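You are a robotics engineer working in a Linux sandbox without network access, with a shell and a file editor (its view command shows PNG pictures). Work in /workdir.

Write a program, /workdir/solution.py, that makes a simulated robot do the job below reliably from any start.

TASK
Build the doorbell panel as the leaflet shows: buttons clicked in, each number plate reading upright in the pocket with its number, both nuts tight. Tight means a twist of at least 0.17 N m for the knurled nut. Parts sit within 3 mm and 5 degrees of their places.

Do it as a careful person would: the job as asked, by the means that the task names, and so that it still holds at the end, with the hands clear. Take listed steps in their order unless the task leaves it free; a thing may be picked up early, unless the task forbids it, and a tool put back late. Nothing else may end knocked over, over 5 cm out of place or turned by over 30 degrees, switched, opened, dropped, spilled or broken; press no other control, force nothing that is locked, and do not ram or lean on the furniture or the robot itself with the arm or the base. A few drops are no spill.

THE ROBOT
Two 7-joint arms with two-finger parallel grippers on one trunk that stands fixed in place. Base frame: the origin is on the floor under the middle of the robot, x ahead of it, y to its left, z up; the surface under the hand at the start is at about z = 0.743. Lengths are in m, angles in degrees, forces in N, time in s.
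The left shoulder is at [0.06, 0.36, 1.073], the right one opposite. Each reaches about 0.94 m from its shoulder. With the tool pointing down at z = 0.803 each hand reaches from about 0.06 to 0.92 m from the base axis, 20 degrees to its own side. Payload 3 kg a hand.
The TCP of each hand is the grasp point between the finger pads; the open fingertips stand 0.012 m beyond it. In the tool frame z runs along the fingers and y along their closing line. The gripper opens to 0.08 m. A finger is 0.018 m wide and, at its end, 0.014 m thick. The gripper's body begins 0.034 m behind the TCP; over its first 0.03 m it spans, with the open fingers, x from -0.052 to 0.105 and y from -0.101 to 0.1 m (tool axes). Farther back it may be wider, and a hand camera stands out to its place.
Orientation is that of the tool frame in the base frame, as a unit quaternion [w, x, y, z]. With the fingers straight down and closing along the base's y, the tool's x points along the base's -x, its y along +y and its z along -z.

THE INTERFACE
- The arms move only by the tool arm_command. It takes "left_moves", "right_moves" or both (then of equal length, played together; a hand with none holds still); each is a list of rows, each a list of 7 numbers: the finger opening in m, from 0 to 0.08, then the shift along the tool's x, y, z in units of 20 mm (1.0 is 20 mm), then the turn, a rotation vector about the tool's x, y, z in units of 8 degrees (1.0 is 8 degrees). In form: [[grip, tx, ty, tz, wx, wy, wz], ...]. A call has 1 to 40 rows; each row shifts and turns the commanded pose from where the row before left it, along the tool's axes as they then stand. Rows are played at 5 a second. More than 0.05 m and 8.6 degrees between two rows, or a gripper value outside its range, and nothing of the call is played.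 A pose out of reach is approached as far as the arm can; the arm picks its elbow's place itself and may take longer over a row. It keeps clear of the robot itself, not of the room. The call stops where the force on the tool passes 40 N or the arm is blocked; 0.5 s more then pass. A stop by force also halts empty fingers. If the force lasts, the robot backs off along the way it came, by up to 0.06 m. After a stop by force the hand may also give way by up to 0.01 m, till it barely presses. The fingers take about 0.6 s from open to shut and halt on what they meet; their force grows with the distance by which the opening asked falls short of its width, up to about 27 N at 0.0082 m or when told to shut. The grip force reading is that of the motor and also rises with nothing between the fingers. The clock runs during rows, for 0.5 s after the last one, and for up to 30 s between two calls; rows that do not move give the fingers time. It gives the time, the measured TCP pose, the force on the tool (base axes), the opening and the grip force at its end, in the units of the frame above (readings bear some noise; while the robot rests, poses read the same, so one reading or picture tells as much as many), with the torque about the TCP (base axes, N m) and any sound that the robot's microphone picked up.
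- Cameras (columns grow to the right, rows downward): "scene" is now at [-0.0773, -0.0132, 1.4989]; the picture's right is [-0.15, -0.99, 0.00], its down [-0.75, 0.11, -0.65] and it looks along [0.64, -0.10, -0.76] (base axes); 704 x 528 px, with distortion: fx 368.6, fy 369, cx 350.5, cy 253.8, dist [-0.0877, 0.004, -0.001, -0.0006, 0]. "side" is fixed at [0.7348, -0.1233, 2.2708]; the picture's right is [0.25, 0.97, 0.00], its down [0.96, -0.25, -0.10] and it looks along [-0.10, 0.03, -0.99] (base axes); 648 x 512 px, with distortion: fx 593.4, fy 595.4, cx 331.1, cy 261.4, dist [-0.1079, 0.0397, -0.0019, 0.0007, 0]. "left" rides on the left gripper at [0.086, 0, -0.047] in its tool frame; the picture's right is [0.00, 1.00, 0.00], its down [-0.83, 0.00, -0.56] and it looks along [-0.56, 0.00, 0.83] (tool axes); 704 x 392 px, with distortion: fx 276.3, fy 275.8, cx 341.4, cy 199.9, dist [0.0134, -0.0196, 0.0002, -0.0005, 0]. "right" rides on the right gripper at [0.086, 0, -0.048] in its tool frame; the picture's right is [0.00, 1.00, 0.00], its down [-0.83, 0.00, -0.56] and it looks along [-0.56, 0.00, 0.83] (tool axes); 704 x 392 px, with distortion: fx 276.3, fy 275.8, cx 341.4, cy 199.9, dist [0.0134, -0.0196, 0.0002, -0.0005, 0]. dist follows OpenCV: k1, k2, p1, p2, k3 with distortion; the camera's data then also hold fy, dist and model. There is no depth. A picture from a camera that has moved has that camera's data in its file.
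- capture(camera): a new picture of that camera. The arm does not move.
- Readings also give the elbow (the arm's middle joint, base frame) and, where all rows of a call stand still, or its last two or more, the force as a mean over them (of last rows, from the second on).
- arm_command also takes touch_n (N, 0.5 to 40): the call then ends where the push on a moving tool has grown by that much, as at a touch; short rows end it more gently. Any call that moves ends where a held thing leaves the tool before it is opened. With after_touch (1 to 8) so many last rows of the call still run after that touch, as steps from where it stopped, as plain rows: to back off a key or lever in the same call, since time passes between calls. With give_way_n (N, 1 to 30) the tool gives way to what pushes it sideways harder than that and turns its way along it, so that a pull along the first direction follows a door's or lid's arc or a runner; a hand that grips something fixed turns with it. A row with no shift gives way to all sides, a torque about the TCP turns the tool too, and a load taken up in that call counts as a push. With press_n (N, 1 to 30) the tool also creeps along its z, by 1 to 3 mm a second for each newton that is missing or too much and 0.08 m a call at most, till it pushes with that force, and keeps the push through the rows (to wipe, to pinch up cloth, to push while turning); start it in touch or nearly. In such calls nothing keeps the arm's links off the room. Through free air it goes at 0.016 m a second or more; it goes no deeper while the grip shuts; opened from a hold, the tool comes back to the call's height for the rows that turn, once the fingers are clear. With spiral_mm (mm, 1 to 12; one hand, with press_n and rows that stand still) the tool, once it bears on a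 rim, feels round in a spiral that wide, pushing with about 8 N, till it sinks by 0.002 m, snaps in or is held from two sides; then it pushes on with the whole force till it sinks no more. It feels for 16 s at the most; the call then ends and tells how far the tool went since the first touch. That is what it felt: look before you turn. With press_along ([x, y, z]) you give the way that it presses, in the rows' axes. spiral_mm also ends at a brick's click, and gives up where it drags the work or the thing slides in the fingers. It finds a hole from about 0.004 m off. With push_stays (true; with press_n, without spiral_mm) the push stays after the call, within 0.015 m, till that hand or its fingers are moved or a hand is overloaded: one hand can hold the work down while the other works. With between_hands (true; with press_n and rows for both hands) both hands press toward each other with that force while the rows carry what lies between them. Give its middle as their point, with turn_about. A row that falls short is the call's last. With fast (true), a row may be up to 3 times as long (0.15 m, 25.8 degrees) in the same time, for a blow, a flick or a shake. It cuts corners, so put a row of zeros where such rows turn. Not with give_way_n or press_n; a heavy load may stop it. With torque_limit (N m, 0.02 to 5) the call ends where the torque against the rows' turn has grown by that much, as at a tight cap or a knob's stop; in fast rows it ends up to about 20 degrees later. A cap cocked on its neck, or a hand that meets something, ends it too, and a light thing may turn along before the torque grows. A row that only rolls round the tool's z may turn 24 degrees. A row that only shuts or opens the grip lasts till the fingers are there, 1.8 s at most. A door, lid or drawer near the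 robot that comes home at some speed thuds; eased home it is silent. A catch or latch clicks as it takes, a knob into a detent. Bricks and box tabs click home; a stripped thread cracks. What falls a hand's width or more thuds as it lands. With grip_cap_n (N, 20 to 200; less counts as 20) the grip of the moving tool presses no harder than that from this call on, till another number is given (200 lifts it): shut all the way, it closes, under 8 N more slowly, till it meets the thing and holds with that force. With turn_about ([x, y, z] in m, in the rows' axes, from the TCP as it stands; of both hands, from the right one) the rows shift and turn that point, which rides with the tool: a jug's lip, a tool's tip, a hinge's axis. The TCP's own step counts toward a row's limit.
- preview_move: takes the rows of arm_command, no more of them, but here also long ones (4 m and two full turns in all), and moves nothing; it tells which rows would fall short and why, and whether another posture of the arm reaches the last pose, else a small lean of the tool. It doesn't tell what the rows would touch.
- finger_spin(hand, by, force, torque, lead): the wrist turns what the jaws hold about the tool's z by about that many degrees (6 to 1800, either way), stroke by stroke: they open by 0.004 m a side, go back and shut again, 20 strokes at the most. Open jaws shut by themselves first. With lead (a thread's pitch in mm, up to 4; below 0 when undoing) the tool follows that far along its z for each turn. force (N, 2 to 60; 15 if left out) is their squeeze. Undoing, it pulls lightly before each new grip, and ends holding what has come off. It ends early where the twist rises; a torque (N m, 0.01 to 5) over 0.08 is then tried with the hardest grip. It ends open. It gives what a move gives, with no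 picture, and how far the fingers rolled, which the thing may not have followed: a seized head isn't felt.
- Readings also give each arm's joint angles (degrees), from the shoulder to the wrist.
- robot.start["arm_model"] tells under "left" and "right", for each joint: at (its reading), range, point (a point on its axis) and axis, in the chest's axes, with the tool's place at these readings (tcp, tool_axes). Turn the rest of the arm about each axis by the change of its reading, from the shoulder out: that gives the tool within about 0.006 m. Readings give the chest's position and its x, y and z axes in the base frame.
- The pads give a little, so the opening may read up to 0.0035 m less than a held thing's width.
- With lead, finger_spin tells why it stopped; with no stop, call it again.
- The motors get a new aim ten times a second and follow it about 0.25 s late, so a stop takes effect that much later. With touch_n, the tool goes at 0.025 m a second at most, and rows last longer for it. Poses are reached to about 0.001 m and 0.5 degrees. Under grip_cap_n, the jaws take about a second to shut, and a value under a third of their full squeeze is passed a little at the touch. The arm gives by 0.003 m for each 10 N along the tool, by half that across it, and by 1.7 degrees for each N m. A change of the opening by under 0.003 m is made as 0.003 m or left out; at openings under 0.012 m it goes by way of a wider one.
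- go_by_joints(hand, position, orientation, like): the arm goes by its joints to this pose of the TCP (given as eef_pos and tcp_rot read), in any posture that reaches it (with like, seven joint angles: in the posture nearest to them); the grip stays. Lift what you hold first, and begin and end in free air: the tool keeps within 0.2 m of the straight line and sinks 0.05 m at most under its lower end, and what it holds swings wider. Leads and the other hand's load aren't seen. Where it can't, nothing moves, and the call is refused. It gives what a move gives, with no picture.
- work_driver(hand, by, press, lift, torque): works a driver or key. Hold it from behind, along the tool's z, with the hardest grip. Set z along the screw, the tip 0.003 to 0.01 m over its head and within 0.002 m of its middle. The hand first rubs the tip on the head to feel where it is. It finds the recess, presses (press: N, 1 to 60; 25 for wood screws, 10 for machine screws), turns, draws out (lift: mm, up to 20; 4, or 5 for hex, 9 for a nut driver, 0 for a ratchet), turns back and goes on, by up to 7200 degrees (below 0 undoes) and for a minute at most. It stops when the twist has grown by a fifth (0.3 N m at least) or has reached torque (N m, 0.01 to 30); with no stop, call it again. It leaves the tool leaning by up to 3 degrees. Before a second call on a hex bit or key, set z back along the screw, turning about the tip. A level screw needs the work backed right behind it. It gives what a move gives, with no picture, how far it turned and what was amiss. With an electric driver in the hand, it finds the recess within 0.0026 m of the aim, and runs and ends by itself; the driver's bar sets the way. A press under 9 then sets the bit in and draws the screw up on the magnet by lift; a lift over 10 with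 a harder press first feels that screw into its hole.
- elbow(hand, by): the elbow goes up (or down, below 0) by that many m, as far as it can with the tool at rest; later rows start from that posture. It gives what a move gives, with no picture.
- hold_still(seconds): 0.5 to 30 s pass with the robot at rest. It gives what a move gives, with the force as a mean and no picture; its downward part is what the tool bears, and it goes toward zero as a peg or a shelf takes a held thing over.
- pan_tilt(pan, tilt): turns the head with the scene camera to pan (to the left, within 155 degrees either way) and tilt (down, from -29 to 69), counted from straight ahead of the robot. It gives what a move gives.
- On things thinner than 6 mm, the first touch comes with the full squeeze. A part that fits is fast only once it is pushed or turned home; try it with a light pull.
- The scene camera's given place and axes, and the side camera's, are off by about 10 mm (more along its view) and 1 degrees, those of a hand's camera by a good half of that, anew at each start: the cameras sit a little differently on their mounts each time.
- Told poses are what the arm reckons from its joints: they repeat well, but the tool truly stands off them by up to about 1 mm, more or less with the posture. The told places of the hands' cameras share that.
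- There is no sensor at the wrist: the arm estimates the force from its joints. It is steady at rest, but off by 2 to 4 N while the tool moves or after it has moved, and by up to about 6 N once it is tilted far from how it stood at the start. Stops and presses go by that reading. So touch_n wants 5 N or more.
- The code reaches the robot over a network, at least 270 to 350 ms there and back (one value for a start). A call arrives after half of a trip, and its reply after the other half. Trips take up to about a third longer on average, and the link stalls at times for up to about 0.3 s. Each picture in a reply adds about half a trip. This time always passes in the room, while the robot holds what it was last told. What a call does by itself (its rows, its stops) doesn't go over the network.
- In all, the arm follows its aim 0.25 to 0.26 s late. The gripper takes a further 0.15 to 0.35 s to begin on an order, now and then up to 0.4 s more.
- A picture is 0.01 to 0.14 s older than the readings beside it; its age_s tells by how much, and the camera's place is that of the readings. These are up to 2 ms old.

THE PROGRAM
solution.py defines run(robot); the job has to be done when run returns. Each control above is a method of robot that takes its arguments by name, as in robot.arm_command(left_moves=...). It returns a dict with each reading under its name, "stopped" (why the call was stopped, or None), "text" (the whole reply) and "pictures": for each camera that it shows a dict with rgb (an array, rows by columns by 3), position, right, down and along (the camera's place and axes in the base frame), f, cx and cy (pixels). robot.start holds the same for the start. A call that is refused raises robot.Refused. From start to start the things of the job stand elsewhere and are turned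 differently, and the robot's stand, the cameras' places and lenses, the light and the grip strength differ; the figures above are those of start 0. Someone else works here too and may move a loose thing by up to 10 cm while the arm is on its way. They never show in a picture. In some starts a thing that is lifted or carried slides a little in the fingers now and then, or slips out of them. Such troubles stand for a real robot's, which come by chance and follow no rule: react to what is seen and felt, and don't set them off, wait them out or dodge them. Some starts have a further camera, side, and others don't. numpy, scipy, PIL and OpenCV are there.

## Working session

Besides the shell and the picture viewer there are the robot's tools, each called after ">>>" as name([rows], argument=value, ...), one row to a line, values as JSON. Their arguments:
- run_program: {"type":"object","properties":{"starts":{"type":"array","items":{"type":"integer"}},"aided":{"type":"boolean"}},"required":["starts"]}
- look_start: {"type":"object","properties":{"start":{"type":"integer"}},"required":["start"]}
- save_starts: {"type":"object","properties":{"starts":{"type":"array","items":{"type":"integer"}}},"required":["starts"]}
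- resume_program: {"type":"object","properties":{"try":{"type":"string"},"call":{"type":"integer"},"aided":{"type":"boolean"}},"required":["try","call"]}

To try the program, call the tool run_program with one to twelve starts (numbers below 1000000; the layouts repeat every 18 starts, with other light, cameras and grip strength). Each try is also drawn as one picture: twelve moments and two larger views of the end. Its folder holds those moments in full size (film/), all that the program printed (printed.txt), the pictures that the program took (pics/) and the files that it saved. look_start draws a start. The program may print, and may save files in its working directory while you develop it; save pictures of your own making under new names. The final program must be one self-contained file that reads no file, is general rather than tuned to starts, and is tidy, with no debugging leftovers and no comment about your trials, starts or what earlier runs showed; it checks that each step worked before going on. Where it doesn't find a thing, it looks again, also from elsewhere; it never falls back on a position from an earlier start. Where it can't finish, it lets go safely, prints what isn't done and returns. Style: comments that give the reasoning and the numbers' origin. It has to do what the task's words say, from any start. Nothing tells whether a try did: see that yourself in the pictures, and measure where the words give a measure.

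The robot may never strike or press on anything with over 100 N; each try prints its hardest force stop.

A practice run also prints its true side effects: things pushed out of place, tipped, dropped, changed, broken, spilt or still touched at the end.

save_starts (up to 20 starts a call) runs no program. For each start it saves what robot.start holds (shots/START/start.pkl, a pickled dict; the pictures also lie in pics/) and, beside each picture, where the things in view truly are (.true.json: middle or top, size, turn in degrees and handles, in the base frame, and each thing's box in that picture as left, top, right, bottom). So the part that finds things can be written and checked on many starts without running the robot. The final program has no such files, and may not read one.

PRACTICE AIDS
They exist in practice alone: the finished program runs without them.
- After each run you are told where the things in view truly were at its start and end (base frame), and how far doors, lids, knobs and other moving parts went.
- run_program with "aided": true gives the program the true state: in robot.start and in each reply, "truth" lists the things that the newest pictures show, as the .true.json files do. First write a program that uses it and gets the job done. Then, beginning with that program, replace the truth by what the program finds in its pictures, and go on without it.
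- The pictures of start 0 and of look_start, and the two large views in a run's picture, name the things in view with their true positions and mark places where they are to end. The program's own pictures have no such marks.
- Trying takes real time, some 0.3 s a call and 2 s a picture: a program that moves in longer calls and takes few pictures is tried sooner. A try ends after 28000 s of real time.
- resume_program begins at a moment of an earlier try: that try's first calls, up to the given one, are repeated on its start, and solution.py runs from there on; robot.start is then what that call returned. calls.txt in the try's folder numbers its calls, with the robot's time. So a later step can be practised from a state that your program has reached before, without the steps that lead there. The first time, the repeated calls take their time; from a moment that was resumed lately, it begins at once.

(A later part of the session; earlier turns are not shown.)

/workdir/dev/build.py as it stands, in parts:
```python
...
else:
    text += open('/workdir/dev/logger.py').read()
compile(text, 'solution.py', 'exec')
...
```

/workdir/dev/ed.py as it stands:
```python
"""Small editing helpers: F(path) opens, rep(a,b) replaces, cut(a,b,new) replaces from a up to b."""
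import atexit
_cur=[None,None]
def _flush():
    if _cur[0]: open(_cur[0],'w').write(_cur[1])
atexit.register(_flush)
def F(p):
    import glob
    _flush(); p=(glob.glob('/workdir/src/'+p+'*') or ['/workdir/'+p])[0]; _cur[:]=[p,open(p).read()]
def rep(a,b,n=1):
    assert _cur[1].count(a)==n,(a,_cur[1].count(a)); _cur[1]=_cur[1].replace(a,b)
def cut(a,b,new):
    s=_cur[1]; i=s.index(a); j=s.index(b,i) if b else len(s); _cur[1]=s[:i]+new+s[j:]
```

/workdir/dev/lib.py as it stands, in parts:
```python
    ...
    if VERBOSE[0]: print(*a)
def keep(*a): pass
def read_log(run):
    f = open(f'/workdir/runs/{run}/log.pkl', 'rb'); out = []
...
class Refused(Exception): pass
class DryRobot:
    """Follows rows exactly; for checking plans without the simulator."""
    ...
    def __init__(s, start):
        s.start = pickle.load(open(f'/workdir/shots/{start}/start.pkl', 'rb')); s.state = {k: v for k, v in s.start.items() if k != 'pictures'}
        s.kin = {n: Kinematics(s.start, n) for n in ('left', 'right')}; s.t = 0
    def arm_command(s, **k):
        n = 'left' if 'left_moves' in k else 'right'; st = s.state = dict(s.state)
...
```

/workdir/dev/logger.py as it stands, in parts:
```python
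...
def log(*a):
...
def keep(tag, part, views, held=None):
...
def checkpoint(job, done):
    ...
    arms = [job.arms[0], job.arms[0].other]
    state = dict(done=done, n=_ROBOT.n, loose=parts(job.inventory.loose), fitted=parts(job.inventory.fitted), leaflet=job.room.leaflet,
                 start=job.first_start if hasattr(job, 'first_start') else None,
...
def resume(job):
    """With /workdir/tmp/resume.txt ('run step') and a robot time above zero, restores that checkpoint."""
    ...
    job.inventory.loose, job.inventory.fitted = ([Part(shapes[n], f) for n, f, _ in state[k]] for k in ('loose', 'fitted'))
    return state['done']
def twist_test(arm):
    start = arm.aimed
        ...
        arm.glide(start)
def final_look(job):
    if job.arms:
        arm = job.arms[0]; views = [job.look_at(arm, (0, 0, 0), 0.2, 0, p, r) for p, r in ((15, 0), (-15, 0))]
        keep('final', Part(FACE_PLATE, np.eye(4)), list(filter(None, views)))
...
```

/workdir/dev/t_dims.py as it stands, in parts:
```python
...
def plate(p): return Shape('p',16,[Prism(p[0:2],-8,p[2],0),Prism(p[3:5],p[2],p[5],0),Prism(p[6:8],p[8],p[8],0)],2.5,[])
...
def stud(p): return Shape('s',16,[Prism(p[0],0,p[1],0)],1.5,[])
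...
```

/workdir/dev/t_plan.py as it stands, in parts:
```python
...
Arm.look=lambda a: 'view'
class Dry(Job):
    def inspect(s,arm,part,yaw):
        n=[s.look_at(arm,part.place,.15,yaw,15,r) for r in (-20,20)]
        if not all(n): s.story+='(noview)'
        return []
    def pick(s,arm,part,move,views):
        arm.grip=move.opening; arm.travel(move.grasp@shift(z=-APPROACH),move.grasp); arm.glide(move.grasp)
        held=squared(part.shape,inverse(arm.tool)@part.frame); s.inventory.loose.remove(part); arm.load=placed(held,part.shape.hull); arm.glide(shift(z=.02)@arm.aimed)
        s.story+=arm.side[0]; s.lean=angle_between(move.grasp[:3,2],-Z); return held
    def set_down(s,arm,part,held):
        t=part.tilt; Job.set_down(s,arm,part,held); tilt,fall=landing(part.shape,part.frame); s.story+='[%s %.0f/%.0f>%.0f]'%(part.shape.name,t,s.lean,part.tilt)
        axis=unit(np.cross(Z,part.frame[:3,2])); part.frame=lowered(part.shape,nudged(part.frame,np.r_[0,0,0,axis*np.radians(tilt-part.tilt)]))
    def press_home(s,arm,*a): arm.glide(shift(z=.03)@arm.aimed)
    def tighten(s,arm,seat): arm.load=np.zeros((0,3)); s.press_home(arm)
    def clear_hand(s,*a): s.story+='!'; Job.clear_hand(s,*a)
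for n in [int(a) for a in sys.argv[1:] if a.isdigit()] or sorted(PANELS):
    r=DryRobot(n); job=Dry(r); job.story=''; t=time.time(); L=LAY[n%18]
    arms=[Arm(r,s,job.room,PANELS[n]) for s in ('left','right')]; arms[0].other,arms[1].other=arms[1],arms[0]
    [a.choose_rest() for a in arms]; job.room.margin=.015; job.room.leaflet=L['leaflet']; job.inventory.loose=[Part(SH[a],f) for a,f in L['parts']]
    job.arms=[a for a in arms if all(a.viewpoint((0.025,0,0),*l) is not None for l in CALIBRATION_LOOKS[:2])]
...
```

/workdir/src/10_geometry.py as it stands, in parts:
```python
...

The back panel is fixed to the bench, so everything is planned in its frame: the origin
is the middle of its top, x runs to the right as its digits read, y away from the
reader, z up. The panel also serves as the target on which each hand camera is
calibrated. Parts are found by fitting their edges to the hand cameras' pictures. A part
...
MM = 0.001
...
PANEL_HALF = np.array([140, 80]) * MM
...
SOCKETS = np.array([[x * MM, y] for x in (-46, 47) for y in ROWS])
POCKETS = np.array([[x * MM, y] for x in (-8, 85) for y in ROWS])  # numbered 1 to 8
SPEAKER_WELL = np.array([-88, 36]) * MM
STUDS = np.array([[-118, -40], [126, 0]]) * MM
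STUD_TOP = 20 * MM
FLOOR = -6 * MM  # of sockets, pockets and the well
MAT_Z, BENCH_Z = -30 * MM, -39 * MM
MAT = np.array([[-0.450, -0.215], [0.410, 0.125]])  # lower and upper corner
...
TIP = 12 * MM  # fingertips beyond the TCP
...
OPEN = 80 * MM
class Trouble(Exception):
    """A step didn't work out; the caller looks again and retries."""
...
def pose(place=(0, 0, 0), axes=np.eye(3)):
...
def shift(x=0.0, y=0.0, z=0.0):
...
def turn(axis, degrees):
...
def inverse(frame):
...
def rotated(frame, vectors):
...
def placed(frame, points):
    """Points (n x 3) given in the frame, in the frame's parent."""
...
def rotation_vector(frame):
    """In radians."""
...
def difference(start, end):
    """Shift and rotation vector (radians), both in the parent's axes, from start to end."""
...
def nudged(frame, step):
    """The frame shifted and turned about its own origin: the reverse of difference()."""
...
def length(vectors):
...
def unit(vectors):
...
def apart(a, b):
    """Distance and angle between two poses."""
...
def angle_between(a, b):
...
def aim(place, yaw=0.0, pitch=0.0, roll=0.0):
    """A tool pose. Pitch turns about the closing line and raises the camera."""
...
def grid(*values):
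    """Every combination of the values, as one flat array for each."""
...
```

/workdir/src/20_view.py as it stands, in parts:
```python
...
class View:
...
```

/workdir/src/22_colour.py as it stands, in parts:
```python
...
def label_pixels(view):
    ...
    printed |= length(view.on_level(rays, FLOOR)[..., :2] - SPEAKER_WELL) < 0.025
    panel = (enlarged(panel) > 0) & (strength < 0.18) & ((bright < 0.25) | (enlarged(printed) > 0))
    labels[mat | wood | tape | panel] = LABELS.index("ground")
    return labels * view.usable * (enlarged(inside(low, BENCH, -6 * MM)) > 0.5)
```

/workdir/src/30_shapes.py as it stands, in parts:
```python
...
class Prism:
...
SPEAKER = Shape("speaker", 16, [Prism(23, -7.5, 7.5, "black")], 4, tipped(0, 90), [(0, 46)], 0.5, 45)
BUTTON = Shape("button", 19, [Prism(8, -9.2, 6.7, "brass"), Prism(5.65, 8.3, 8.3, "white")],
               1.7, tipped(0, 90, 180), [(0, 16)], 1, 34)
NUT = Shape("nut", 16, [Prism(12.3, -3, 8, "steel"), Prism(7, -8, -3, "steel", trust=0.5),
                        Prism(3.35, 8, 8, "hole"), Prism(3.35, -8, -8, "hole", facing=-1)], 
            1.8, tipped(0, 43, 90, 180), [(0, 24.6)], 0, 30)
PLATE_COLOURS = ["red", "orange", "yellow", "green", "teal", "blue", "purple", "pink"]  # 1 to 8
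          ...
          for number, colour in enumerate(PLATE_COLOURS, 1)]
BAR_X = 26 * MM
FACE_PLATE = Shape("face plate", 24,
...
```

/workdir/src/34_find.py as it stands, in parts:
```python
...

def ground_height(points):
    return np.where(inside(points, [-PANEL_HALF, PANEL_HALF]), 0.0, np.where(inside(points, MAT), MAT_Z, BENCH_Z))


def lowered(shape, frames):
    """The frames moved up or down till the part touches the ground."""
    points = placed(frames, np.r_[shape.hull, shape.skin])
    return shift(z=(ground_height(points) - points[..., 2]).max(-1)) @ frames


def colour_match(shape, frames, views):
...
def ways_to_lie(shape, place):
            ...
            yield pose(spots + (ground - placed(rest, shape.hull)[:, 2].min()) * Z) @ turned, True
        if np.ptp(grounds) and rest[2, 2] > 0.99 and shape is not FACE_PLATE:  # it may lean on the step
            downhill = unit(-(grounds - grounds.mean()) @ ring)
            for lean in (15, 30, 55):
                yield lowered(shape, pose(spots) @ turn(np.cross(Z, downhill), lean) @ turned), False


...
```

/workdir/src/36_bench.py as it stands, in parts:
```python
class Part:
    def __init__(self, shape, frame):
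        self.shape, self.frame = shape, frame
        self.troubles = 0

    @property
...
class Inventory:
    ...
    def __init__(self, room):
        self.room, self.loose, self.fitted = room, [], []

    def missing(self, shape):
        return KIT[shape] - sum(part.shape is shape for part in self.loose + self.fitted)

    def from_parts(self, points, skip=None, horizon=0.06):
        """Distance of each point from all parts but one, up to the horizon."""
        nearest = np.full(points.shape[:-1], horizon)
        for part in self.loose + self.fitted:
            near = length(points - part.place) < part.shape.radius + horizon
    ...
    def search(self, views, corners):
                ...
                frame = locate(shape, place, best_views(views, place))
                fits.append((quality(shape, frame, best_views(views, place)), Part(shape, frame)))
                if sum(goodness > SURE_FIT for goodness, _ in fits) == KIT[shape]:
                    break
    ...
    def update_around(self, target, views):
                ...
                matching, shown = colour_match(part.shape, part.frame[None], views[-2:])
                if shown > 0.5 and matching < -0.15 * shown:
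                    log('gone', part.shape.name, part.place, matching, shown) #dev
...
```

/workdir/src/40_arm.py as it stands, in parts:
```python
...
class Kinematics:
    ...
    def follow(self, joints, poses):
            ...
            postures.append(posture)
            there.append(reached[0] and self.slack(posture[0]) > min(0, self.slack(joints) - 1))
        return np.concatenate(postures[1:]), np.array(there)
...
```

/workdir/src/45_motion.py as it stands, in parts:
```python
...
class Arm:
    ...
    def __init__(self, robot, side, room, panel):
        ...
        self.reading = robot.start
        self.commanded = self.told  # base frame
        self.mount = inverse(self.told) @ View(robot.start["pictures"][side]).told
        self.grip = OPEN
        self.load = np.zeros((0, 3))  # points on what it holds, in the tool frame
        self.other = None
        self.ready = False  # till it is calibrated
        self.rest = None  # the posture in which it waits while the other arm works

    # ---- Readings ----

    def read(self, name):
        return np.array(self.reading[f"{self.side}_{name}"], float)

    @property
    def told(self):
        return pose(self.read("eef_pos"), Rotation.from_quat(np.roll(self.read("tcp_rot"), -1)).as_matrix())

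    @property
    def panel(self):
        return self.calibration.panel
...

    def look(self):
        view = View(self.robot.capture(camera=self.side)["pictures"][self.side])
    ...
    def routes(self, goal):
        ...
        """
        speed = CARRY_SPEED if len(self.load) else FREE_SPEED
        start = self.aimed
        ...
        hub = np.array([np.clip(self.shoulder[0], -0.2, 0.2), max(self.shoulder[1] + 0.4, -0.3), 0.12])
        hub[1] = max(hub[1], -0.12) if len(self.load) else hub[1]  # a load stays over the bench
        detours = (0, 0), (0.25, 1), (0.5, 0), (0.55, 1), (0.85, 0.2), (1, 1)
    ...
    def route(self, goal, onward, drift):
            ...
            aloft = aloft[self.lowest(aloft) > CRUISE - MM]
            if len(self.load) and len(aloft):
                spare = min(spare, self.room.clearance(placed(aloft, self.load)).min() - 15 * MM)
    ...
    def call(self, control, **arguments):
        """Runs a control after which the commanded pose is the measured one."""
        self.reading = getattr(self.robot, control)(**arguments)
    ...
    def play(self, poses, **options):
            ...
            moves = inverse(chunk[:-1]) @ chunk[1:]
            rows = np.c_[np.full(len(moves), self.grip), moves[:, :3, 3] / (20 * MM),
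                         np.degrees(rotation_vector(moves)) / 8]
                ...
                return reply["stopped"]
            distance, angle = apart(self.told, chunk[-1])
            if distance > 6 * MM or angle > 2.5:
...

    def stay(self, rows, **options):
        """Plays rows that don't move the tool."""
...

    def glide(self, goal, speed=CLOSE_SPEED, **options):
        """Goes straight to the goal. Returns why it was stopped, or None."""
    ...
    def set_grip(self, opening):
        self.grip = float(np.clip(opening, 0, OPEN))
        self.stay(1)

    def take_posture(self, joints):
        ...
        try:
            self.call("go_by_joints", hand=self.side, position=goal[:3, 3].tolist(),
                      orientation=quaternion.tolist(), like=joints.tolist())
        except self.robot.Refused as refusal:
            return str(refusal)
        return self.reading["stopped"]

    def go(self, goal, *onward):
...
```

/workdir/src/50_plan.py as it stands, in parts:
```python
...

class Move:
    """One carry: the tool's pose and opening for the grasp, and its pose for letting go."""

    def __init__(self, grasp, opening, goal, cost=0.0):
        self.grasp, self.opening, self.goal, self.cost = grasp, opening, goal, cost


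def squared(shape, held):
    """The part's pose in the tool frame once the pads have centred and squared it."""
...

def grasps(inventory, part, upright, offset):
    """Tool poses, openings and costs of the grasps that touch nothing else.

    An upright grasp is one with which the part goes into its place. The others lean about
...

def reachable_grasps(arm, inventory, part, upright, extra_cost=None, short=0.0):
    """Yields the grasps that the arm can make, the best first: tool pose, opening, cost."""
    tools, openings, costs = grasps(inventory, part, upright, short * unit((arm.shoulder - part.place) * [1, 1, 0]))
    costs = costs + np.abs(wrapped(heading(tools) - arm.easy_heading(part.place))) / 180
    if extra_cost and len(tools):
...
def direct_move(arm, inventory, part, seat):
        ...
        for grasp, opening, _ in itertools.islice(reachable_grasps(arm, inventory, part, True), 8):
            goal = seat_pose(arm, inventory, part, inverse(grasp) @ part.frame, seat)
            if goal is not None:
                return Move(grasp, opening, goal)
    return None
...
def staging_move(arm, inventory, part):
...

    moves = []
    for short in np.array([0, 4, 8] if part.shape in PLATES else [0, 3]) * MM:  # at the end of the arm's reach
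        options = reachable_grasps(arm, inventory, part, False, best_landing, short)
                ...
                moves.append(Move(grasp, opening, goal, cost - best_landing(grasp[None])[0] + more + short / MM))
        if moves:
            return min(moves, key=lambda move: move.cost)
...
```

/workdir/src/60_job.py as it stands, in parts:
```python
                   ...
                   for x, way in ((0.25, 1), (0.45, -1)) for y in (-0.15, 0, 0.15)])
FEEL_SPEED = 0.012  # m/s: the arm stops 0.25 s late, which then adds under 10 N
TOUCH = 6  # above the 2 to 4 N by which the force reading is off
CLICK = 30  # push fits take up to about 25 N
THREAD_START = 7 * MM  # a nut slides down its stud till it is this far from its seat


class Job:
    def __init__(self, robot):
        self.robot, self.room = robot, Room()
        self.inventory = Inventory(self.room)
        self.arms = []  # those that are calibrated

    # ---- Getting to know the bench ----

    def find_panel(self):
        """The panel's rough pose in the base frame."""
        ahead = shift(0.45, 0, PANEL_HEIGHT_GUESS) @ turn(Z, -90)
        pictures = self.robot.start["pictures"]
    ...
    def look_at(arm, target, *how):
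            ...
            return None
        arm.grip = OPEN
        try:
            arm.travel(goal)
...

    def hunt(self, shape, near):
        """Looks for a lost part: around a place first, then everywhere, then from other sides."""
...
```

View /workdir/tmp/a.png

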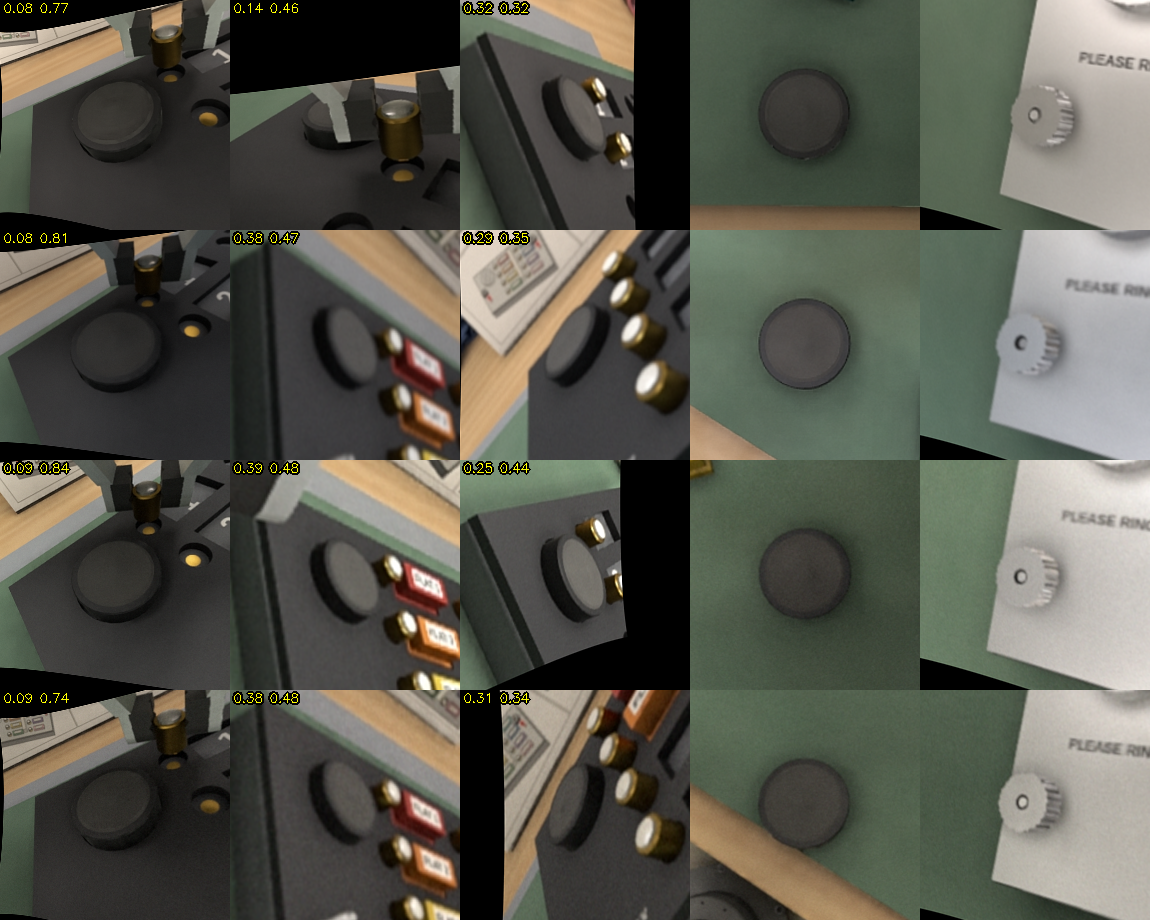

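```bash
cd /workdir && grep -E "^\[(14[1-9]) " runs/021_start12/trace.txt | sed -E "s/q \[[^]]*\]//; s/arm_command//" | cut -c1-300; grep -E "^\[(65[0-9]|66[0-2]) " runs/020_start1/trace.txt | sed -E "s/q \[[^]]*\]//; s/arm_command//" | cut -c1-300; cat > tmp/q.py <<'EOF'
exec(open('/workdir/dev/lib.py').read())
LAY,PANELS=pickle.load(open('/workdir/tmp/layouts.pkl','rb')); SH={s.name:s for s in KIT}; D={}
for n,L in LAY.items():
    for a,f in L['parts']:
        p=placed(f,SH[a].hull) if a=='face plate' else f[None,:3,3]
        D.setdefault(a.split()[0],[]).append(box_distance(p,(*-PANEL_HALF,-1),(*PANEL_HALF,1)).min())
for k,v in D.items(): print(k,(np.percentile(v,[0,10,25,50,75,100])*1000).round())
EOF
python3 tmp/q.py
```

```text
[141 1484s]      {'right_moves': 5, 'touch_n': 8} [0.5919, -0.0948, 0.8118] F [2.2, 0.7, 0.8] gap 0.0388 0.0  | 
[141 1484s] at grasp [-0.504   0.0404  0.3402] None
[142 1486s]      {'right_moves': 1} [0.5912, -0.0945, 0.8117] F [-0.4, 1.3, 0.7] gap 0.0238 40.9  | 
[144 1488s]      {'right_moves': 4} [0.5917, -0.0933, 0.826] F [0.6, 7.1, -11.4] gap 0.0231 40.3  | 
[145 1490s]      {'right_moves': 4} [0.5913, -0.0961, 0.8567] F [0.4, 3.6, -12.3] gap 0.0231 40.3  | 
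[146 1492s]      {'right_moves': 4} [0.5921, -0.0993, 0.8385] F [-1.7, -8.7, -8.8] gap 0.0231 40.1  | 
[148 1495s]      {'right_moves': 11, 'touch_n': 6} [0.5905, -0.0939, 0.8146] F [0.0, -9.7, -8.4] gap 0.0231 40.2  | 
[148 1495s] inserted nut short -3.3 [ 0.0591 -0.6676]
[650 1236s]      {'left_moves': 12} [0.5861, 0.1136, 0.8261] F [0.4, 2.3, 1.0] gap 0.0389 0.0  | 
[651 1236s] last look edge 0.37 colour 0.84
[652 1239s]      {'left_moves': 4, 'touch_n': 8} [0.586, 0.1135, 0.7987] F [0.0, 2.1, 2.7] gap 0.0389 0.0  | 
[652 1239s] at grasp [-0.8019  0.3939 -0.2983] None
[653 1240s]      {'left_moves': 1} [0.5856, 0.1128, 0.7985] F [-1.2, -0.3, 2.2] gap 0.0238 43.7  | 
[655 1242s]      {'left_moves': 3} [0.5846, 0.1128, 0.8122] F [0.1, -0.2, -11.0] gap 0.024 43.3  | 
[656 1244s]      {'left_moves': 3} [0.586, 0.1131, 0.8433] F [1.8, -2.1, -11.7] gap 0.024 43.5  | 
[657 1245s]      {'left_moves': 3} [0.5846, 0.1175, 0.8275] F [-3.2, 10.5, -8.0] gap 0.024 43.2  | 
[659 1249s]      {'left_moves': 13, 'touch_n': 6} [0.5863, 0.1118, 0.8012] F [-3.0, 10.4, -7.3] gap 0.0231 42.6  | 
[659 1249s] inserted nut short -2.9 [0.8176 0.8912]
[661 1318s]     finger_spin {'hand': 'left', 'by': 1440, 'lead': 1.0, 'torque': 0.3} [0.5861, 0.1099, 0.8] F [1.4, 3.5, 0.2] gap 0.037 0.0  | {'fingers rolled': '1130.0', 'strokes': '7'}
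[661 1318s] spun 1130.0 [ 2.5794  0.3145 14.6427]
face [26. 26. 26. 27. 27. 28.]
plate [ 51.  90. 117. 180. 272. 344.]
speaker [ 60.  86. 104. 126. 170. 320.]
button [ 75. 109. 149. 212. 285. 394.]
nut [ 60. 105. 168. 207. 258. 294.]
```

```bash
cd /workdir && cp -r src tmp/src_before_rewrite && cat > tmp/e.py <<'EOF'
exec(open('/workdir/dev/ed.py').read())
F('10')
rep('''The back panel is fixed to the bench, so everything is planned in its frame: the origin
is the middle of its top, x runs to the right as its digits read, y away from the
reader, z up. The panel''','''Everything is planned in the frame of the back panel as it lies at first: the origin
is the middle of its top, x runs to the right as its digits read, y away from the
reader, z up. The panel''')
rep('''SPEAKER_WELL = np.array([-88, 36]) * MM
''','''SPEAKER_WELL = np.array([-88, 36]) * MM
POCKET_HALF, SOCKET_RADIUS, WELL_RADIUS = np.array([25, 12]) * MM, 9 * MM, 24 * MM
''')
F('22')
cut('''    panel = (enlarged(panel) > 0)''','''    return labels * view.usable''','''    panel = (enlarged(panel) > 0) & (strength < 0.18)
    labels[panel & (enlarged(printed) > 0)] = LABELS.index("unseen")  # white there may be print or a part
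    labels[mat | wood | tape | (panel & (bright < 0.25))] = LABELS.index("ground")
''')
F('30')
rep('''BAR_X = 26 * MM''','''BACK_PANEL = Shape("back panel", 0, [Prism(PANEL_HALF / MM, MAT_Z / MM, 0, "black")], 8, tipped(0), [], 0)
BAR_X = 26 * MM''')
rep('''facing=-1)], \n''','''facing=-1)],\n''')
rep('''"white")], \n''','''"white")],\n''')
F('34')
cut('def ground_height','def lowered','''def ground_height(points):
    heights = np.where(inside(points, MAT), MAT_Z, BENCH_Z)
    on_panel = inside(points, [-PANEL_HALF, PANEL_HALF])
    spots = points[on_panel][:, None, :2]
    heights[on_panel] = FLOOR * ((np.abs(spots - POCKETS) < POCKET_HALF).all(2) | (length(spots - SOCKETS) < SOCKET_RADIUS)
                                 | (length(spots - SPEAKER_WELL) < WELL_RADIUS)).any(1)
    return heights


''')
rep(''' and shape is not FACE_PLATE:  # it may lean on the step''',''':  # it may lean on the step''')
rep('''            for lean in (15, 30, 55):''','''            for lean in (6, 10, 16) if shape is FACE_PLATE else (15, 30, 55):''')
F('36')
rep('''        self.troubles = 0
''','''        self.held = None  # its pose in the frame of the tool that grasped it
        self.troubles = 0
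''')
rep('''        self.room, self.loose, self.fitted = room, [], []
''','''        self.room, self.loose, self.fitted = room, [], []
        self.refuted = []  # finds that a closer look didn't bear out
        self.panel = np.eye(4)  # it lies loose on the mat, and a push from the side shifts it

    def move_panel(self, frame):
        for part in self.fitted:
            part.frame = frame @ inverse(self.panel) @ part.frame
        self.panel = frame
''')
rep('''                fits.append((quality(shape, frame, best_views(views, place)), Part(shape, frame)))
''','''                doubt = sum(part.shape is shape and part.distance(frame[None, :3, 3])[0] < 10 * MM for part in self.refuted)
                fits.append((quality(shape, frame, best_views(views, place)) - 0.2 * doubt, Part(shape, frame)))
''')
rep('''                if shown > 0.5 and matching < -0.15 * shown:''','''                if (shown > 0.5 and matching < -0.15 * shown) or target.distance(part.place[None]) < 0:''')
F('40')
rep('''min(0, self.slack(joints) - 1))''','''min(0, self.slack(joints) - 6))''')
F('45')
rep('''        self.load = np.zeros((0, 3))  # points on what it holds, in the tool frame
''','''        self.part = None  # what it holds
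''')
rep('''    def look(self):''','''    @property
    def load(self):
        """Points on what it holds, in the tool frame."""
        return placed(self.part.held, self.part.shape.hull) if self.part else np.zeros((0, 3))

    def look(self):''')
rep('CARRY_SPEED if len(self.load) else','CARRY_SPEED if self.part else')
rep('if len(self.load) else hub[1]','if self.part else hub[1]')
rep('if len(self.load) and len(aloft)','if self.part and len(aloft)')
rep('''        self.commanded = self.told
        return self.reading
''','''        self.commanded = self.told
        if self.part:
            self.part.frame = self.tool @ self.part.held
            if self.read("finger_gap") < 8 * MM or "left the tool" in (self.reading["stopped"] or ""):
                lost, self.part = self.part, None
                raise Trouble(f"the {lost.shape.name} slipped out of the fingers")
        return self.reading["stopped"]

    def send(self, rows, **options):
        return self.call("arm_command", **{f"{self.side}_moves": [[self.grip, *map(float, row)] for row in rows]}, **options)
''')
rep('''"""Runs a control after which the commanded pose is the measured one."""''','''"""Runs a control after which the commanded pose is the measured one. Returns why it was stopped."""''')
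cut('''            rows = np.c_[np.full(len(moves)''','''            distance, angle = apart(self.told, chunk[-1])''','''            stop = self.send(np.c_[moves[:, :3, 3] / (20 * MM), np.degrees(rotation_vector(moves)) / 8], **options)
            if stop:
                return stop
''')
cut('''    def stay(self''','''    def glide''','')
rep('''        self.grip = float(np.clip(opening, 0, OPEN))
        self.stay(1)
''','''        self.grip, aimed = float(np.clip(opening, 0, OPEN)), self.commanded
        if not self.send(np.zeros((1, 6))):
            self.commanded = aimed

    def rise(self, height, **options):
        return self.glide(shift(z=height) @ self.aimed, **options)
''')
rep('''            self.call("go_by_joints", hand=self.side, position=goal[:3, 3].tolist(),
                      orientation=quaternion.tolist(), like=joints.tolist())''','''            return self.call("go_by_joints", hand=self.side, position=goal[:3, 3].tolist(),
                             orientation=quaternion.tolist(), like=joints.tolist())''')
rep('''            return str(refusal)
        return self.reading["stopped"]
''','''            return str(refusal)
''')
F('50')
cut('class Move:','def squared','''class Move:
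    """One carry: the arm, the tool's pose and opening for the grasp, and whether it ends in the seat."""

    def __init__(self, arm, grasp, opening, direct, cost=0.0):
        self.arm, self.grasp, self.opening, self.direct, self.cost = arm, grasp, opening, direct, cost


''')
rep('''def reachable_grasps(arm, inventory, part, upright, extra_cost=None, short=0.0):''','''def reachable_grasps(arm, inventory, part, upright, extra_cost=None, offset=0.0):''')
rep('''grasps(inventory, part, upright, short * unit((arm.shoulder - part.place) * [1, 1, 0]))
''','''grasps(inventory, part, upright, offset)
    costs = costs + RANDOM.random(len(costs)) * max(part.troubles - 1, 0)  # so as not to fail the same way again
''')
rep('''return Move(grasp, opening, goal)''','''return Move(arm, grasp, opening, True)''')
rep('''            goal = seat_pose(arm, inventory, part, inverse(grasp) @ part.frame, seat)
            if goal is not None:''','''            if seat_pose(arm, inventory, part, inverse(grasp) @ part.frame, seat) is not None:''')
cut('''    moves = []
    for short''','''        if moves:''','''    # At the end of the arm's reach, or close to something else, it is gripped off its middle.
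    inward = rotated(turn(Z, [0, 90, -90, 180]), [unit((arm.shoulder - part.place) * [1, 1, 0])])[:, 0]
    moves = []
    for offset in np.concatenate([[0 * X], 3.5 * MM * inward] + [8 * MM * inward] * (part.shape.radius > 20 * MM)):
        options = reachable_grasps(arm, inventory, part, False, best_landing, offset)
        for grasp, opening, cost in itertools.islice(options, 4):
            goal, more = set_down_pose(arm, inventory, part, squared(part.shape, inverse(grasp) @ part.frame))
            if goal is not None:
                cost += more - best_landing(grasp[None])[0] + length(offset) / MM
                moves.append(Move(arm, grasp, opening, False, cost))
''')
F('60')
cut('FEEL_SPEED =','''    # ---- Getting to know''','''FEEL_SPEED = 0.012  # m/s: the arm stops 0.25 s late, which then adds under 10 N
TOUCH, FIRM_TOUCH = 6, 10  # above the 2 to 4 N by which the force reading is off
CLICK = 30  # push fits take up to about 25 N
CLICK_TRAVEL = 1.7 * MM  # a button rests this far from its seat till it clicks
THREAD_START = 7 * MM  # a nut slides down its stud till it is this far from its seat
TIGHT = 0.17 + 0.10  # N m: what is asked, and what the torque reading is off by


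class Job:
    def __init__(self, robot):
        self.robot, self.room = robot, Room()
        self.inventory = Inventory(self.room)
        self.arms = []  # those that are calibrated
        self.troubles = 0  # in the present step
        self.pusher = None  # the arm that may have shifted the panel since it was last measured

''')
rep('''        arm.grip = OPEN
        try:''','''        arm.grip = OPEN
        try:''')
cut('''    def hunt(self''',None,'''    def hunt(self, shape, near, rounds):
        """Looks for lost parts: around a place first, then everywhere, then from other sides."""
        x, y = grid(np.arange(-0.45, 0.46, 0.18), [-0.14, 0.01, 0.16])
        targets = np.c_[x, y, 0 * x + MAT_Z]
        groups = np.split(targets[np.argsort(length(targets - near))], 6)
        for yaw, group in itertools.islice(itertools.product((0, 50, -50), groups), rounds):
            views = self.survey(group, yaw) if self.inventory.missing(shape) else []
            if views:
                keep('hunt', Part(shape, pose(near)), views) #dev
                self.inventory.search(views, [group.min(0)[:2] - 0.15, group.max(0)[:2] + 0.15])

    def track_panel(self):
        """Measures the panel anew by its outline, or by that of the face plate on it."""
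        views = list(filter(None, [self.look_at(self.pusher, (0.025, 0, 0), *look) for look in CALIBRATION_LOOKS[:2]]))
        cover = shift(z=FACE_TOP * any(part.shape is FACE_PLATE for part in self.inventory.fitted))
        if views:
            frame = refine(BACK_PANEL, cover @ self.inventory.panel, views, LEVEL, (8, 4, 2.5, 1.5))
            self.inventory.move_panel(shift(z=-frame[2, 3]) @ frame)
            log('PANEL', difference(np.eye(4), frame) * [1000, 1000, 1000, 57, 57, 57]); keep('panel', Part(FACE_PLATE, frame), views) #dev
        self.pusher = None

    # ---- Taking a part ----

    def inspect(self, arm, part):
        """Measures the part and its neighbours from close by; after a trouble, from another side."""
        shape, views = part.shape, []
        distance = 0.22 if shape is FACE_PLATE else 0.15
        yaw = arm.easy_heading(part.place) + (0, 25, -25)[self.troubles % 3]
        for turned, pitch, roll in ((0, 15, -20), (0, 15, 20), (-70, -5, 0), (70, -5, 0)):
            views += filter(None, [self.look_at(arm, part.place, distance, yaw + turned, pitch, roll)])
            for twin in self.inventory.fitted:
                self.inventory.blank(twin, views[-1:] if twin.shape is shape else [])
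            if len(views) > 1:
                part.frame = locate(shape, part.place, views, 2 if len(views) < 3 else 4)
                goodness = quality(shape, part.frame, views)
                log('inspect', shape.name, len(views), (part.place * 1000).round(1), 'tilt %.0f q %.2f' % (part.tilt, goodness), locate.fits) #dev
                if goodness < POSSIBLE_FIT / 2 or (goodness > SURE_FIT and part.tilt < 1):
                    break
        keep('inspect', part, views) #dev
        if len(views) < 2 or min(quality(shape, part.frame, each) for each in (views, views[-2:])) < GOOD_FIT:
            self.inventory.loose.remove(part)
            self.inventory.refuted.append(part)
            raise Trouble(f"the {shape.name} isn't where it was")
        if shape in PLATES:
            reading = legibility(part.frame, views)
            log('legibility', reading) #dev
            part.frame = part.frame @ turn(Z, 180 * (reading < 0))
            if part.tilt < 3 and abs(reading) < 0.25 - 0.1 * self.troubles:
                raise Trouble(f"the label of {shape.name} can't be read")
        self.inventory.update_around(part, views)

    def choose_move(self, arms, part, seat):
        """The move that brings the part on, or None. Without a seat it goes to a free place."""
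        for arm in arms if seat is not None else []:
            move = direct_move(arm, self.inventory, part, seat)
            if move:
                return move
        return min(filter(None, (staging_move(arm, self.inventory, part) for arm in arms)),
                   key=lambda move: move.cost, default=None)

    def pick(self, part, move):
        arm, shape = move.arm, part.shape
        arm.grip = move.opening
        arm.travel(move.grasp @ shift(z=-APPROACH), move.grasp)
        # Someone may have moved it meanwhile. Poor light mustn't stop the job, so the test eases.
        last, easing = [arm.look()], 0.15 * part.troubles
        edges, colours = edge_match(shape, part.frame[None], last)[0], colour_match(shape, part.frame[None], last)[0][0]
        log('last look edge %.2f colour %.2f' % (edges, colours)); keep('last', part, last) #dev
        if edges < (0.25 if shape is FACE_PLATE else 0.4) - easing or colours < -easing:
            raise Trouble(f"the {shape.name} has been moved")
        for force in (TOUCH + 2, FIRM_TOUCH):
            if not arm.glide(move.grasp, touch_n=force):
                break
        log('at grasp', difference(move.grasp, arm.tool)[:3] * 1000, force) #dev
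        if apart(arm.tool, move.grasp)[0] > 2.5 * MM:
            raise Trouble(f"the fingers met something on their way to the {shape.name}")
        part.held = squared(shape, inverse(arm.tool) @ part.frame)
        arm.set_grip(0)
        # The jaws stood 7 to 14 mm wider than the part, and the pads give by up to 3.5 mm.
        if not 2 * MM < move.opening - arm.read("finger_gap") < 20 * MM or arm.read("finger_gap") < 8 * MM:
            arm.set_grip(move.opening)
            raise Trouble(f"the fingers didn't close on the {shape.name}")
        self.inventory.loose.remove(part)
        arm.part = part
        arm.rise(0.02)
        chaos(self, arm, move) #dev

    # ---- Letting go of it ----

    @staticmethod
    def release(arm, spare):
        arm.part = None
        arm.set_grip(arm.read("finger_gap") + spare)

    def set_down(self, arm):
        part = arm.part
        goal = set_down_pose(arm, self.inventory, part, part.held)[0]
        if goal is None:
            raise Trouble(f"there is no place to set the {part.shape.name} down")
        log('set down', goal[:3, 3], 'heading %.0f tilt %.0f' % (heading(goal), angle_between((goal @ part.held)[:3, 2], Z))) #dev
        arm.travel(shift(z=0.015) @ goal, goal)
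        arm.glide(goal, touch_n=TOUCH + 2)
        keep('down', part, [arm.look()], part.held) #dev
        self.release(arm, 14 * MM)
        self.inventory.loose.append(part)
        arm.rise(0.03)

    @staticmethod
    def measure_slip(arm):
        """Finds by a picture how far the held part has slid down in the fingers."""
        part, slips = arm.part, np.arange(-4, 10.1, 0.5) * MM
        slip = slips[np.argmax(likeness(part.shape, shift(z=-slips) @ part.frame, [arm.look()]))]
        log('SLIP', slip * 1000); keep('hover', part, [arm.look()], part.held) #dev
        if abs(slip) > 1.6 * MM:
            part.held = shift(z=slip) @ part.held

    def insert(self, arm, seat):
        """Lowers the held part into its seat, feeling for the opening if it meets the rim."""
        part, shape = arm.part, arm.part.shape
        goal = seat_pose(arm, self.inventory, part, part.held, seat)
        if goal is None:
            raise Trouble(f"the seat of the {shape.name} is out of reach")
        # Heights over the seat: of the first contact, and of where its own weight takes the part.
        entry = {FACE_PLATE: STUD_TOP, NUT: STUD_TOP - FACE_TOP}.get(shape, -FLOOR)
        stop = {BUTTON: CLICK_TRAVEL, NUT: THREAD_START}.get(shape, 0)

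        def lower(force):
            arm.glide(shift(z=stop - 3 * MM) @ goal, FEEL_SPEED, touch_n=force)
            log('inserted', shape.name, 'short %.1f' % ((part.place[2] - seat[2, 3] - stop) * 1000), difference(goal, arm.tool)[:2] * 1000) #dev

        def short():
            return part.place[2] - seat[2, 3] - stop > 2.5 * MM

        arm.travel(shift(z=entry + 0.025) @ goal, goal)
        arm.glide(shift(z=entry + 0.01) @ goal)
        lower(FIRM_TOUCH if shape is FACE_PLATE else TOUCH)
        if short():
            arm.glide(shift(z=entry + 0.012) @ goal)
            self.measure_slip(arm)
            lower(FIRM_TOUCH)
        for width in (1.5, 3.5, 3.5):
            if short():
                self.pusher = arm
                arm.send(np.zeros((3, 6)), press_n=FIRM_TOUCH, spiral_mm=width)
                log('spiral', width, 'short %.1f' % ((part.place[2] - seat[2, 3] - stop) * 1000), difference(goal, arm.tool)[:2] * 1000) #dev
        if short():
            keep('stuck', part, [arm.look()], part.held) #dev
            raise Trouble(f"the {shape.name} doesn't go into its place")

    # ---- Making sure that it sits ----

    @staticmethod
    def feel_top(arm, top, force, opening=0.0):
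        """Pushes on a top with the fingertips. Returns how much higher than expected it is."""
        goal = aim(top + TIP * Z, heading(arm.aimed))
        if arm.grip != opening:
            arm.rise(goal[2, 3] + 0.01 - arm.aimed[2, 3])
            arm.set_grip(opening)
            arm.glide(shift(z=9 * MM) @ goal)
        # The arm gives by 0.3 mm for each newton.
        arm.glide(shift(z=-3 * MM - 0.35 * MM * force) @ goal, FEEL_SPEED, touch_n=force)
        log('top', force, difference(goal, arm.tool)[:3] * 1000, arm.reading.get("heard")) #dev
        return arm.tool[2, 3] - goal[2, 3]

    def press_home(self, arm, part, seat):
        """Tells whether the part's top ends at the right height."""
        shape = part.shape
        top = placed(seat, [[*shape.handle[:2], shape.height / 2]])[0]
        proud = self.feel_top(arm, top, TOUCH)
        if proud > 2 * MM:
            proud = self.feel_top(arm, top, FIRM_TOUCH)
        for force in (CLICK, CLICK + 6):
            if shape is BUTTON and -2.5 * MM < proud < 4 * MM and not arm.reading.get("heard"):
                proud = self.feel_top(arm, top, force)
        return -2.5 * MM < proud < (1.2 * MM if shape is BUTTON else 2 * MM)

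    def tighten(self, arm, part, seat):
        """Spins the nut down its stud. Tells whether it ends on the face plate."""
        # It went on where the stud truly is, give or take the play of its hole.
        aside = (part.place - seat[:3, 3]) * [1, 1, 0]
        middle = seat[:3, 3] + aside - unit(aside) * min(length(aside) / 2, 0.5 * MM)
        facing = arm.easy_heading(middle) + 45  # which leaves the wrist room to turn clockwise
        proud, idle = THREAD_START, 0

        def straddle():
            arm.go(aim(middle + (TIP + 0.023) * Z, facing), aim(middle + TIP * Z, facing))
            arm.set_grip(34 * MM)
            # The fingertips have to pass over the number plates.
            arm.glide(aim(middle + (TIP + max(proud, 1.5 * MM)) * Z, facing), touch_n=FIRM_TOUCH)

        while idle < 3:
            straddle()
            arm.call("finger_spin", hand=arm.side, by=1800, lead=1.0, torque=TIGHT + 0.03)
            arm.grip = float(arm.read("finger_gap"))
            log('spun', (arm.tool[:3, 3] - seat[:3, 3]) * 1000) #dev
            arm.go(aim(middle + (TIP + 0.023) * Z, facing), aim(middle + TIP * Z, facing))
            # The fingers stay apart for the stud's end.
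            before, proud = proud, self.feel_top(arm, middle + NUT.height / 2 * Z, TOUCH + 2, 13 * MM)
            idle += proud > before - MM
            if abs(proud) < 2 * MM:
                straddle()
                arm.set_grip(0)
                stop = arm.send([[0, 0, 0, 0, 0, 0.5]] * 20, torque_limit=TIGHT)
                arm.set_grip(34 * MM)
                log('TWIST', stop, heading(arm.tool) - facing) #dev
                if "torque" in (stop or ""):
                    return True
        if abs(proud) < 2 * MM:
            print("A nut is as tight as the fingers get it; the wrist didn't confirm the torque.")
        return abs(proud) < 2 * MM

    def secure(self, arm, seat):
        """Lets go of the inserted part and brings it home. If that fails, it is taken out again."""
        part, grasp = arm.part, arm.aimed
        for _ in range(3):
            self.release(arm, 5 * MM)
            opening = arm.grip
            home = (self.tighten if part.shape is NUT else self.press_home)(arm, part, seat)
            arm.rise(0.02)
            if home:
                break
            self.pusher, arm.grip = arm, opening
            arm.go(shift(z=0.025) @ grasp, grasp)
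            arm.glide(grasp, touch_n=FIRM_TOUCH)
            arm.set_grip(0)
            arm.part = part
            if not arm.rise(0.015, touch_n=TOUCH):  # if it is fast already, it takes 11 N to lift the panel with it
                raise Trouble(f"the {part.shape.name} doesn't sit in its place")
            arm.glide(grasp, touch_n=2 * FIRM_TOUCH)
        else:
            print(f"Not done: the {part.shape.name} is fast, but short of its seat.")
            self.release(arm, 5 * MM)
            arm.rise(0.03)
        self.inventory.fitted.append(Part(part.shape, seat))

    # ---- One step of the leaflet ----

    def bring(self, part, seat):
        """Carries the part once. Tells whether it is fitted now."""
        arms = self.nearest_first(part.place)
        planned = self.choose_move(arms, part, seat)
        arm = planned.arm if planned else arms[0]
        self.inspect(arm, part)
        move = self.choose_move([arm], part, seat)
        log('PLAN', part.shape.name, arm.side, move and ('direct' if move.direct else 'stage', round(heading(move.grasp)), round(angle_between(move.grasp[:3, 2], -Z)), round(move.opening, 4))) #dev
        if not move:
            gaps = {other: other.distance(placed(part.frame, part.shape.hull)).min()
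                    for other in self.inventory.loose if other is not part}
            if seat is not None and not planned and min(gaps.values(), default=1) < 0.04:
                self.bring(min(gaps, key=lambda other: gaps[other] + 0.01 * RANDOM.random()), None)
            raise Trouble(f"there is no way to grasp the {part.shape.name}")
        self.pick(part, move)
        if move.direct:
            self.insert(arm, seat)
            self.secure(arm, seat)
        else:
            self.set_down(arm)
        return move.direct

    def fit(self, shape, seat):
        def at_hand():
            return [part for part in self.inventory.loose if part.shape is shape]

        part, self.troubles = Part(shape, np.eye(4)), 0
        for _ in range(18):
            try:
                for arm in self.arms:
                    if arm.part:
                        self.set_down(arm)
                if self.pusher:
                    self.track_panel()
                self.hunt(shape, part.place, 18 if not at_hand() else 2 if self.troubles else 0)
                if not at_hand():
                    break
                part = min(at_hand(), key=lambda part: part.troubles // 2 + length(part.place[:2] - STAGE))
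                if self.bring(part, self.inventory.panel @ seat):
                    return
            except Trouble as trouble:
                log('TROUBLE', trouble) #dev
                part.troubles, self.troubles = part.troubles + 1, self.troubles + 1
                if self.troubles > 8:
                    raise
                for arm in self.arms:
                    if not arm.part and arm.lowest(arm.tool) < CRUISE - 0.02:
                        arm.rise(0.03)
        raise Trouble(f"the {shape.name} " + ("can't be brought to its place" if at_hand() else "is nowhere to be seen"))

    def finish(self):
        """Puts down what a hand still holds, and draws both hands back."""
        for arm in self.arms:
            try:
                if arm.part:
                    arm.glide(lowered(arm.part.shape, arm.part.frame) @ inverse(arm.part.held), touch_n=FIRM_TOUCH)
                    self.release(arm, 5 * MM)
                arm.park()
            except Trouble as trouble:
                print(f"The {arm.side} hand stays over the bench: {trouble}.")
                arm.rise(max(0.0, CRUISE - arm.lowest(arm.tool)), touch_n=FIRM_TOUCH)


def run(robot):
    job, done = Job(robot), 0
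    try:
        resumed = resume(job) #dev
        if resumed is not None: done, job.set_up = resumed, lambda: None #dev
        job.set_up()
        for shape, seat in STEPS[done:]:
            checkpoint(job, done) #dev
            job.fit(shape, seat)
            done += 1
    except (Trouble, robot.Refused) as trouble:
        print(f"Stopped: {trouble}. Not fitted: {', '.join(shape.name for shape, _ in STEPS[done:])}.")
    final_look(job) #dev
    job.finish()
''')
F('dev/logger.py')
rep('''leaflet=job.room.leaflet,''','''leaflet=job.room.leaflet, panel=job.inventory.panel, pusher=job.pusher and job.pusher.side,''')
rep('''    return state['done']''','''    job.inventory.panel = state.get('panel', np.eye(4)); job.pusher = {a.side: a for a in arms}.get(state.get('pusher', arms[0].side))
    return state['done']''')
cut('def twist_test','def final_look','''def chaos(job, arm, move): pass
''')
rep('''    if job.arms:
        arm = job.arms[0]''','''    if job.arms and not any(a.part for a in job.arms):
        arm = job.arms[0]''')
F('dev/lib.py')
rep('def keep(*a): pass','def keep(*a): pass\ndef chaos(*a): pass')
F('dev/t_plan.py')
cut('class Dry','for n in','''class Dry(Job):
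    def inspect(s,arm,part):
        n=[s.look_at(arm,part.place,.15,arm.easy_heading(part.place),15,r) for r in (-20,20)]
        if not all(n): s.story+='(noview)'
        s.story+='!'*bool(s.troubles)
    def pick(s,part,move):
        arm=move.arm; arm.grip=move.opening; arm.travel(move.grasp@shift(z=-APPROACH),move.grasp); arm.glide(move.grasp)
        part.held=squared(part.shape,inverse(arm.tool)@part.frame); s.inventory.loose.remove(part); arm.part=part; s.t0=part.tilt; arm.rise(.02)
        s.story+=arm.side[0]; s.lean=angle_between(move.grasp[:3,2],-Z)
    def set_down(s,arm):
        part=arm.part; Job.set_down(s,arm); tilt,fall=landing(part.shape,part.frame); s.story+='[%s %.0f/%.0f>%.0f]'%(part.shape.name,s.t0,s.lean,part.tilt)
        axis=unit(np.cross(Z,part.frame[:3,2])); part.frame=lowered(part.shape,nudged(part.frame,np.r_[0,0,0,axis*np.radians(tilt-part.tilt)]))
    def press_home(s,arm,*a): arm.rise(.01); return True
    def tighten(s,arm,part,seat):
        f=arm.easy_heading(seat[:3,3])+45; arm.go(aim(seat[:3,3]+.035*Z,f),aim(seat[:3,3]+TIP*Z,f))
        for d in (-170,120):
            path=arm.aimed@turn(Z,-np.linspace(0,d,25)); q,ok=arm.kinematics.follow(arm.read('joint angles'),arm.panel@path); s.story+='<%.2f>'%arm.room_around(q,ok|True).min()
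        return True
''')
EOF
python3 tmp/e.py && python3 dev/build.py && (python3 dev/t_plan.py 0 1 2 3 4 6 7 > tmp/p1.txt 2>&1 & python3 dev/t_plan.py 8 9 10 11 13 14 16 > tmp/p2.txt 2>&1; wait; cat tmp/p1.txt tmp/p2.txt | cut -c1-420)
```

```text
2150 lines
Traceback (most recent call last):
  File "/workdir/dev/t_plan.py", line 31, in <module>
    for shape,seat in STEPS: job.fit(shape,seat)
                             ~~~~~~~^^^^^^^^^^^^
  File "/workdir/src/60_job.py", line 388, in fit
    if self.bring(part, self.inventory.panel @ seat):
       ~~~~~~~~~~^^^^^^^^^^^^^^^^^^^^^^^^^^^^^^^^^^^
  File "/workdir/src/60_job.py", line 353, in bring
    planned = self.choose_move(arms, part, seat)
  File "/workdir/src/60_job.py", line 170, in choose_move
    return min(filter(None, (staging_move(arm, self.inventory, part) for arm in arms)),
  File "/workdir/src/60_job.py", line 170, in <genexpr>
    return min(filter(None, (staging_move(arm, self.inventory, part) for arm in arms)),
                             ~~~~~~~~~~~~^^^^^^^^^^^^^^^^^^^^^^^^^^^
  File "/workdir/src/50_plan.py", line 176, in staging_move
    for offset in np.concatenate([[0 * X], 3.5 * MM * inward] + [8 * MM * inward] * (part.shape.radius > 20 * MM)):
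                                                                ~~~~~~~~~~~~~~~~~~^~~~~~~~~~~~~~~~~~~~~~~~~~~~~~~
TypeError: can't multiply sequence by non-int of type 'numpy.bool'
Traceback (most recent call last):
  File "/workdir/dev/t_plan.py", line 31, in <module>
    for shape,seat in STEPS: job.fit(shape,seat)
                             ~~~~~~~^^^^^^^^^^^^
  File "/workdir/src/60_job.py", line 388, in fit
    if self.bring(part, self.inventory.panel @ seat):
       ~~~~~~~~~~^^^^^^^^^^^^^^^^^^^^^^^^^^^^^^^^^^^
  File "/workdir/src/60_job.py", line 353, in bring
    planned = self.choose_move(arms, part, seat)
  File "/workdir/src/60_job.py", line 170, in choose_move
    return min(filter(None, (staging_move(arm, self.inventory, part) for arm in arms)),
  File "/workdir/src/60_job.py", line 170, in <genexpr>
    return min(filter(None, (staging_move(arm, self.inventory, part) for arm in arms)),
                             ~~~~~~~~~~~~^^^^^^^^^^^^^^^^^^^^^^^^^^^
  File "/workdir/src/50_plan.py", line 176, in staging_move
    for offset in np.concatenate([[0 * X], 3.5 * MM * inward] + [8 * MM * inward] * (part.shape.radius > 20 * MM)):
                                                                ~~~~~~~~~~~~~~~~~~^~~~~~~~~~~~~~~~~~~~~~~~~~~~~~~
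TypeError: can't multiply sequence by non-int of type 'numpy.bool'
```

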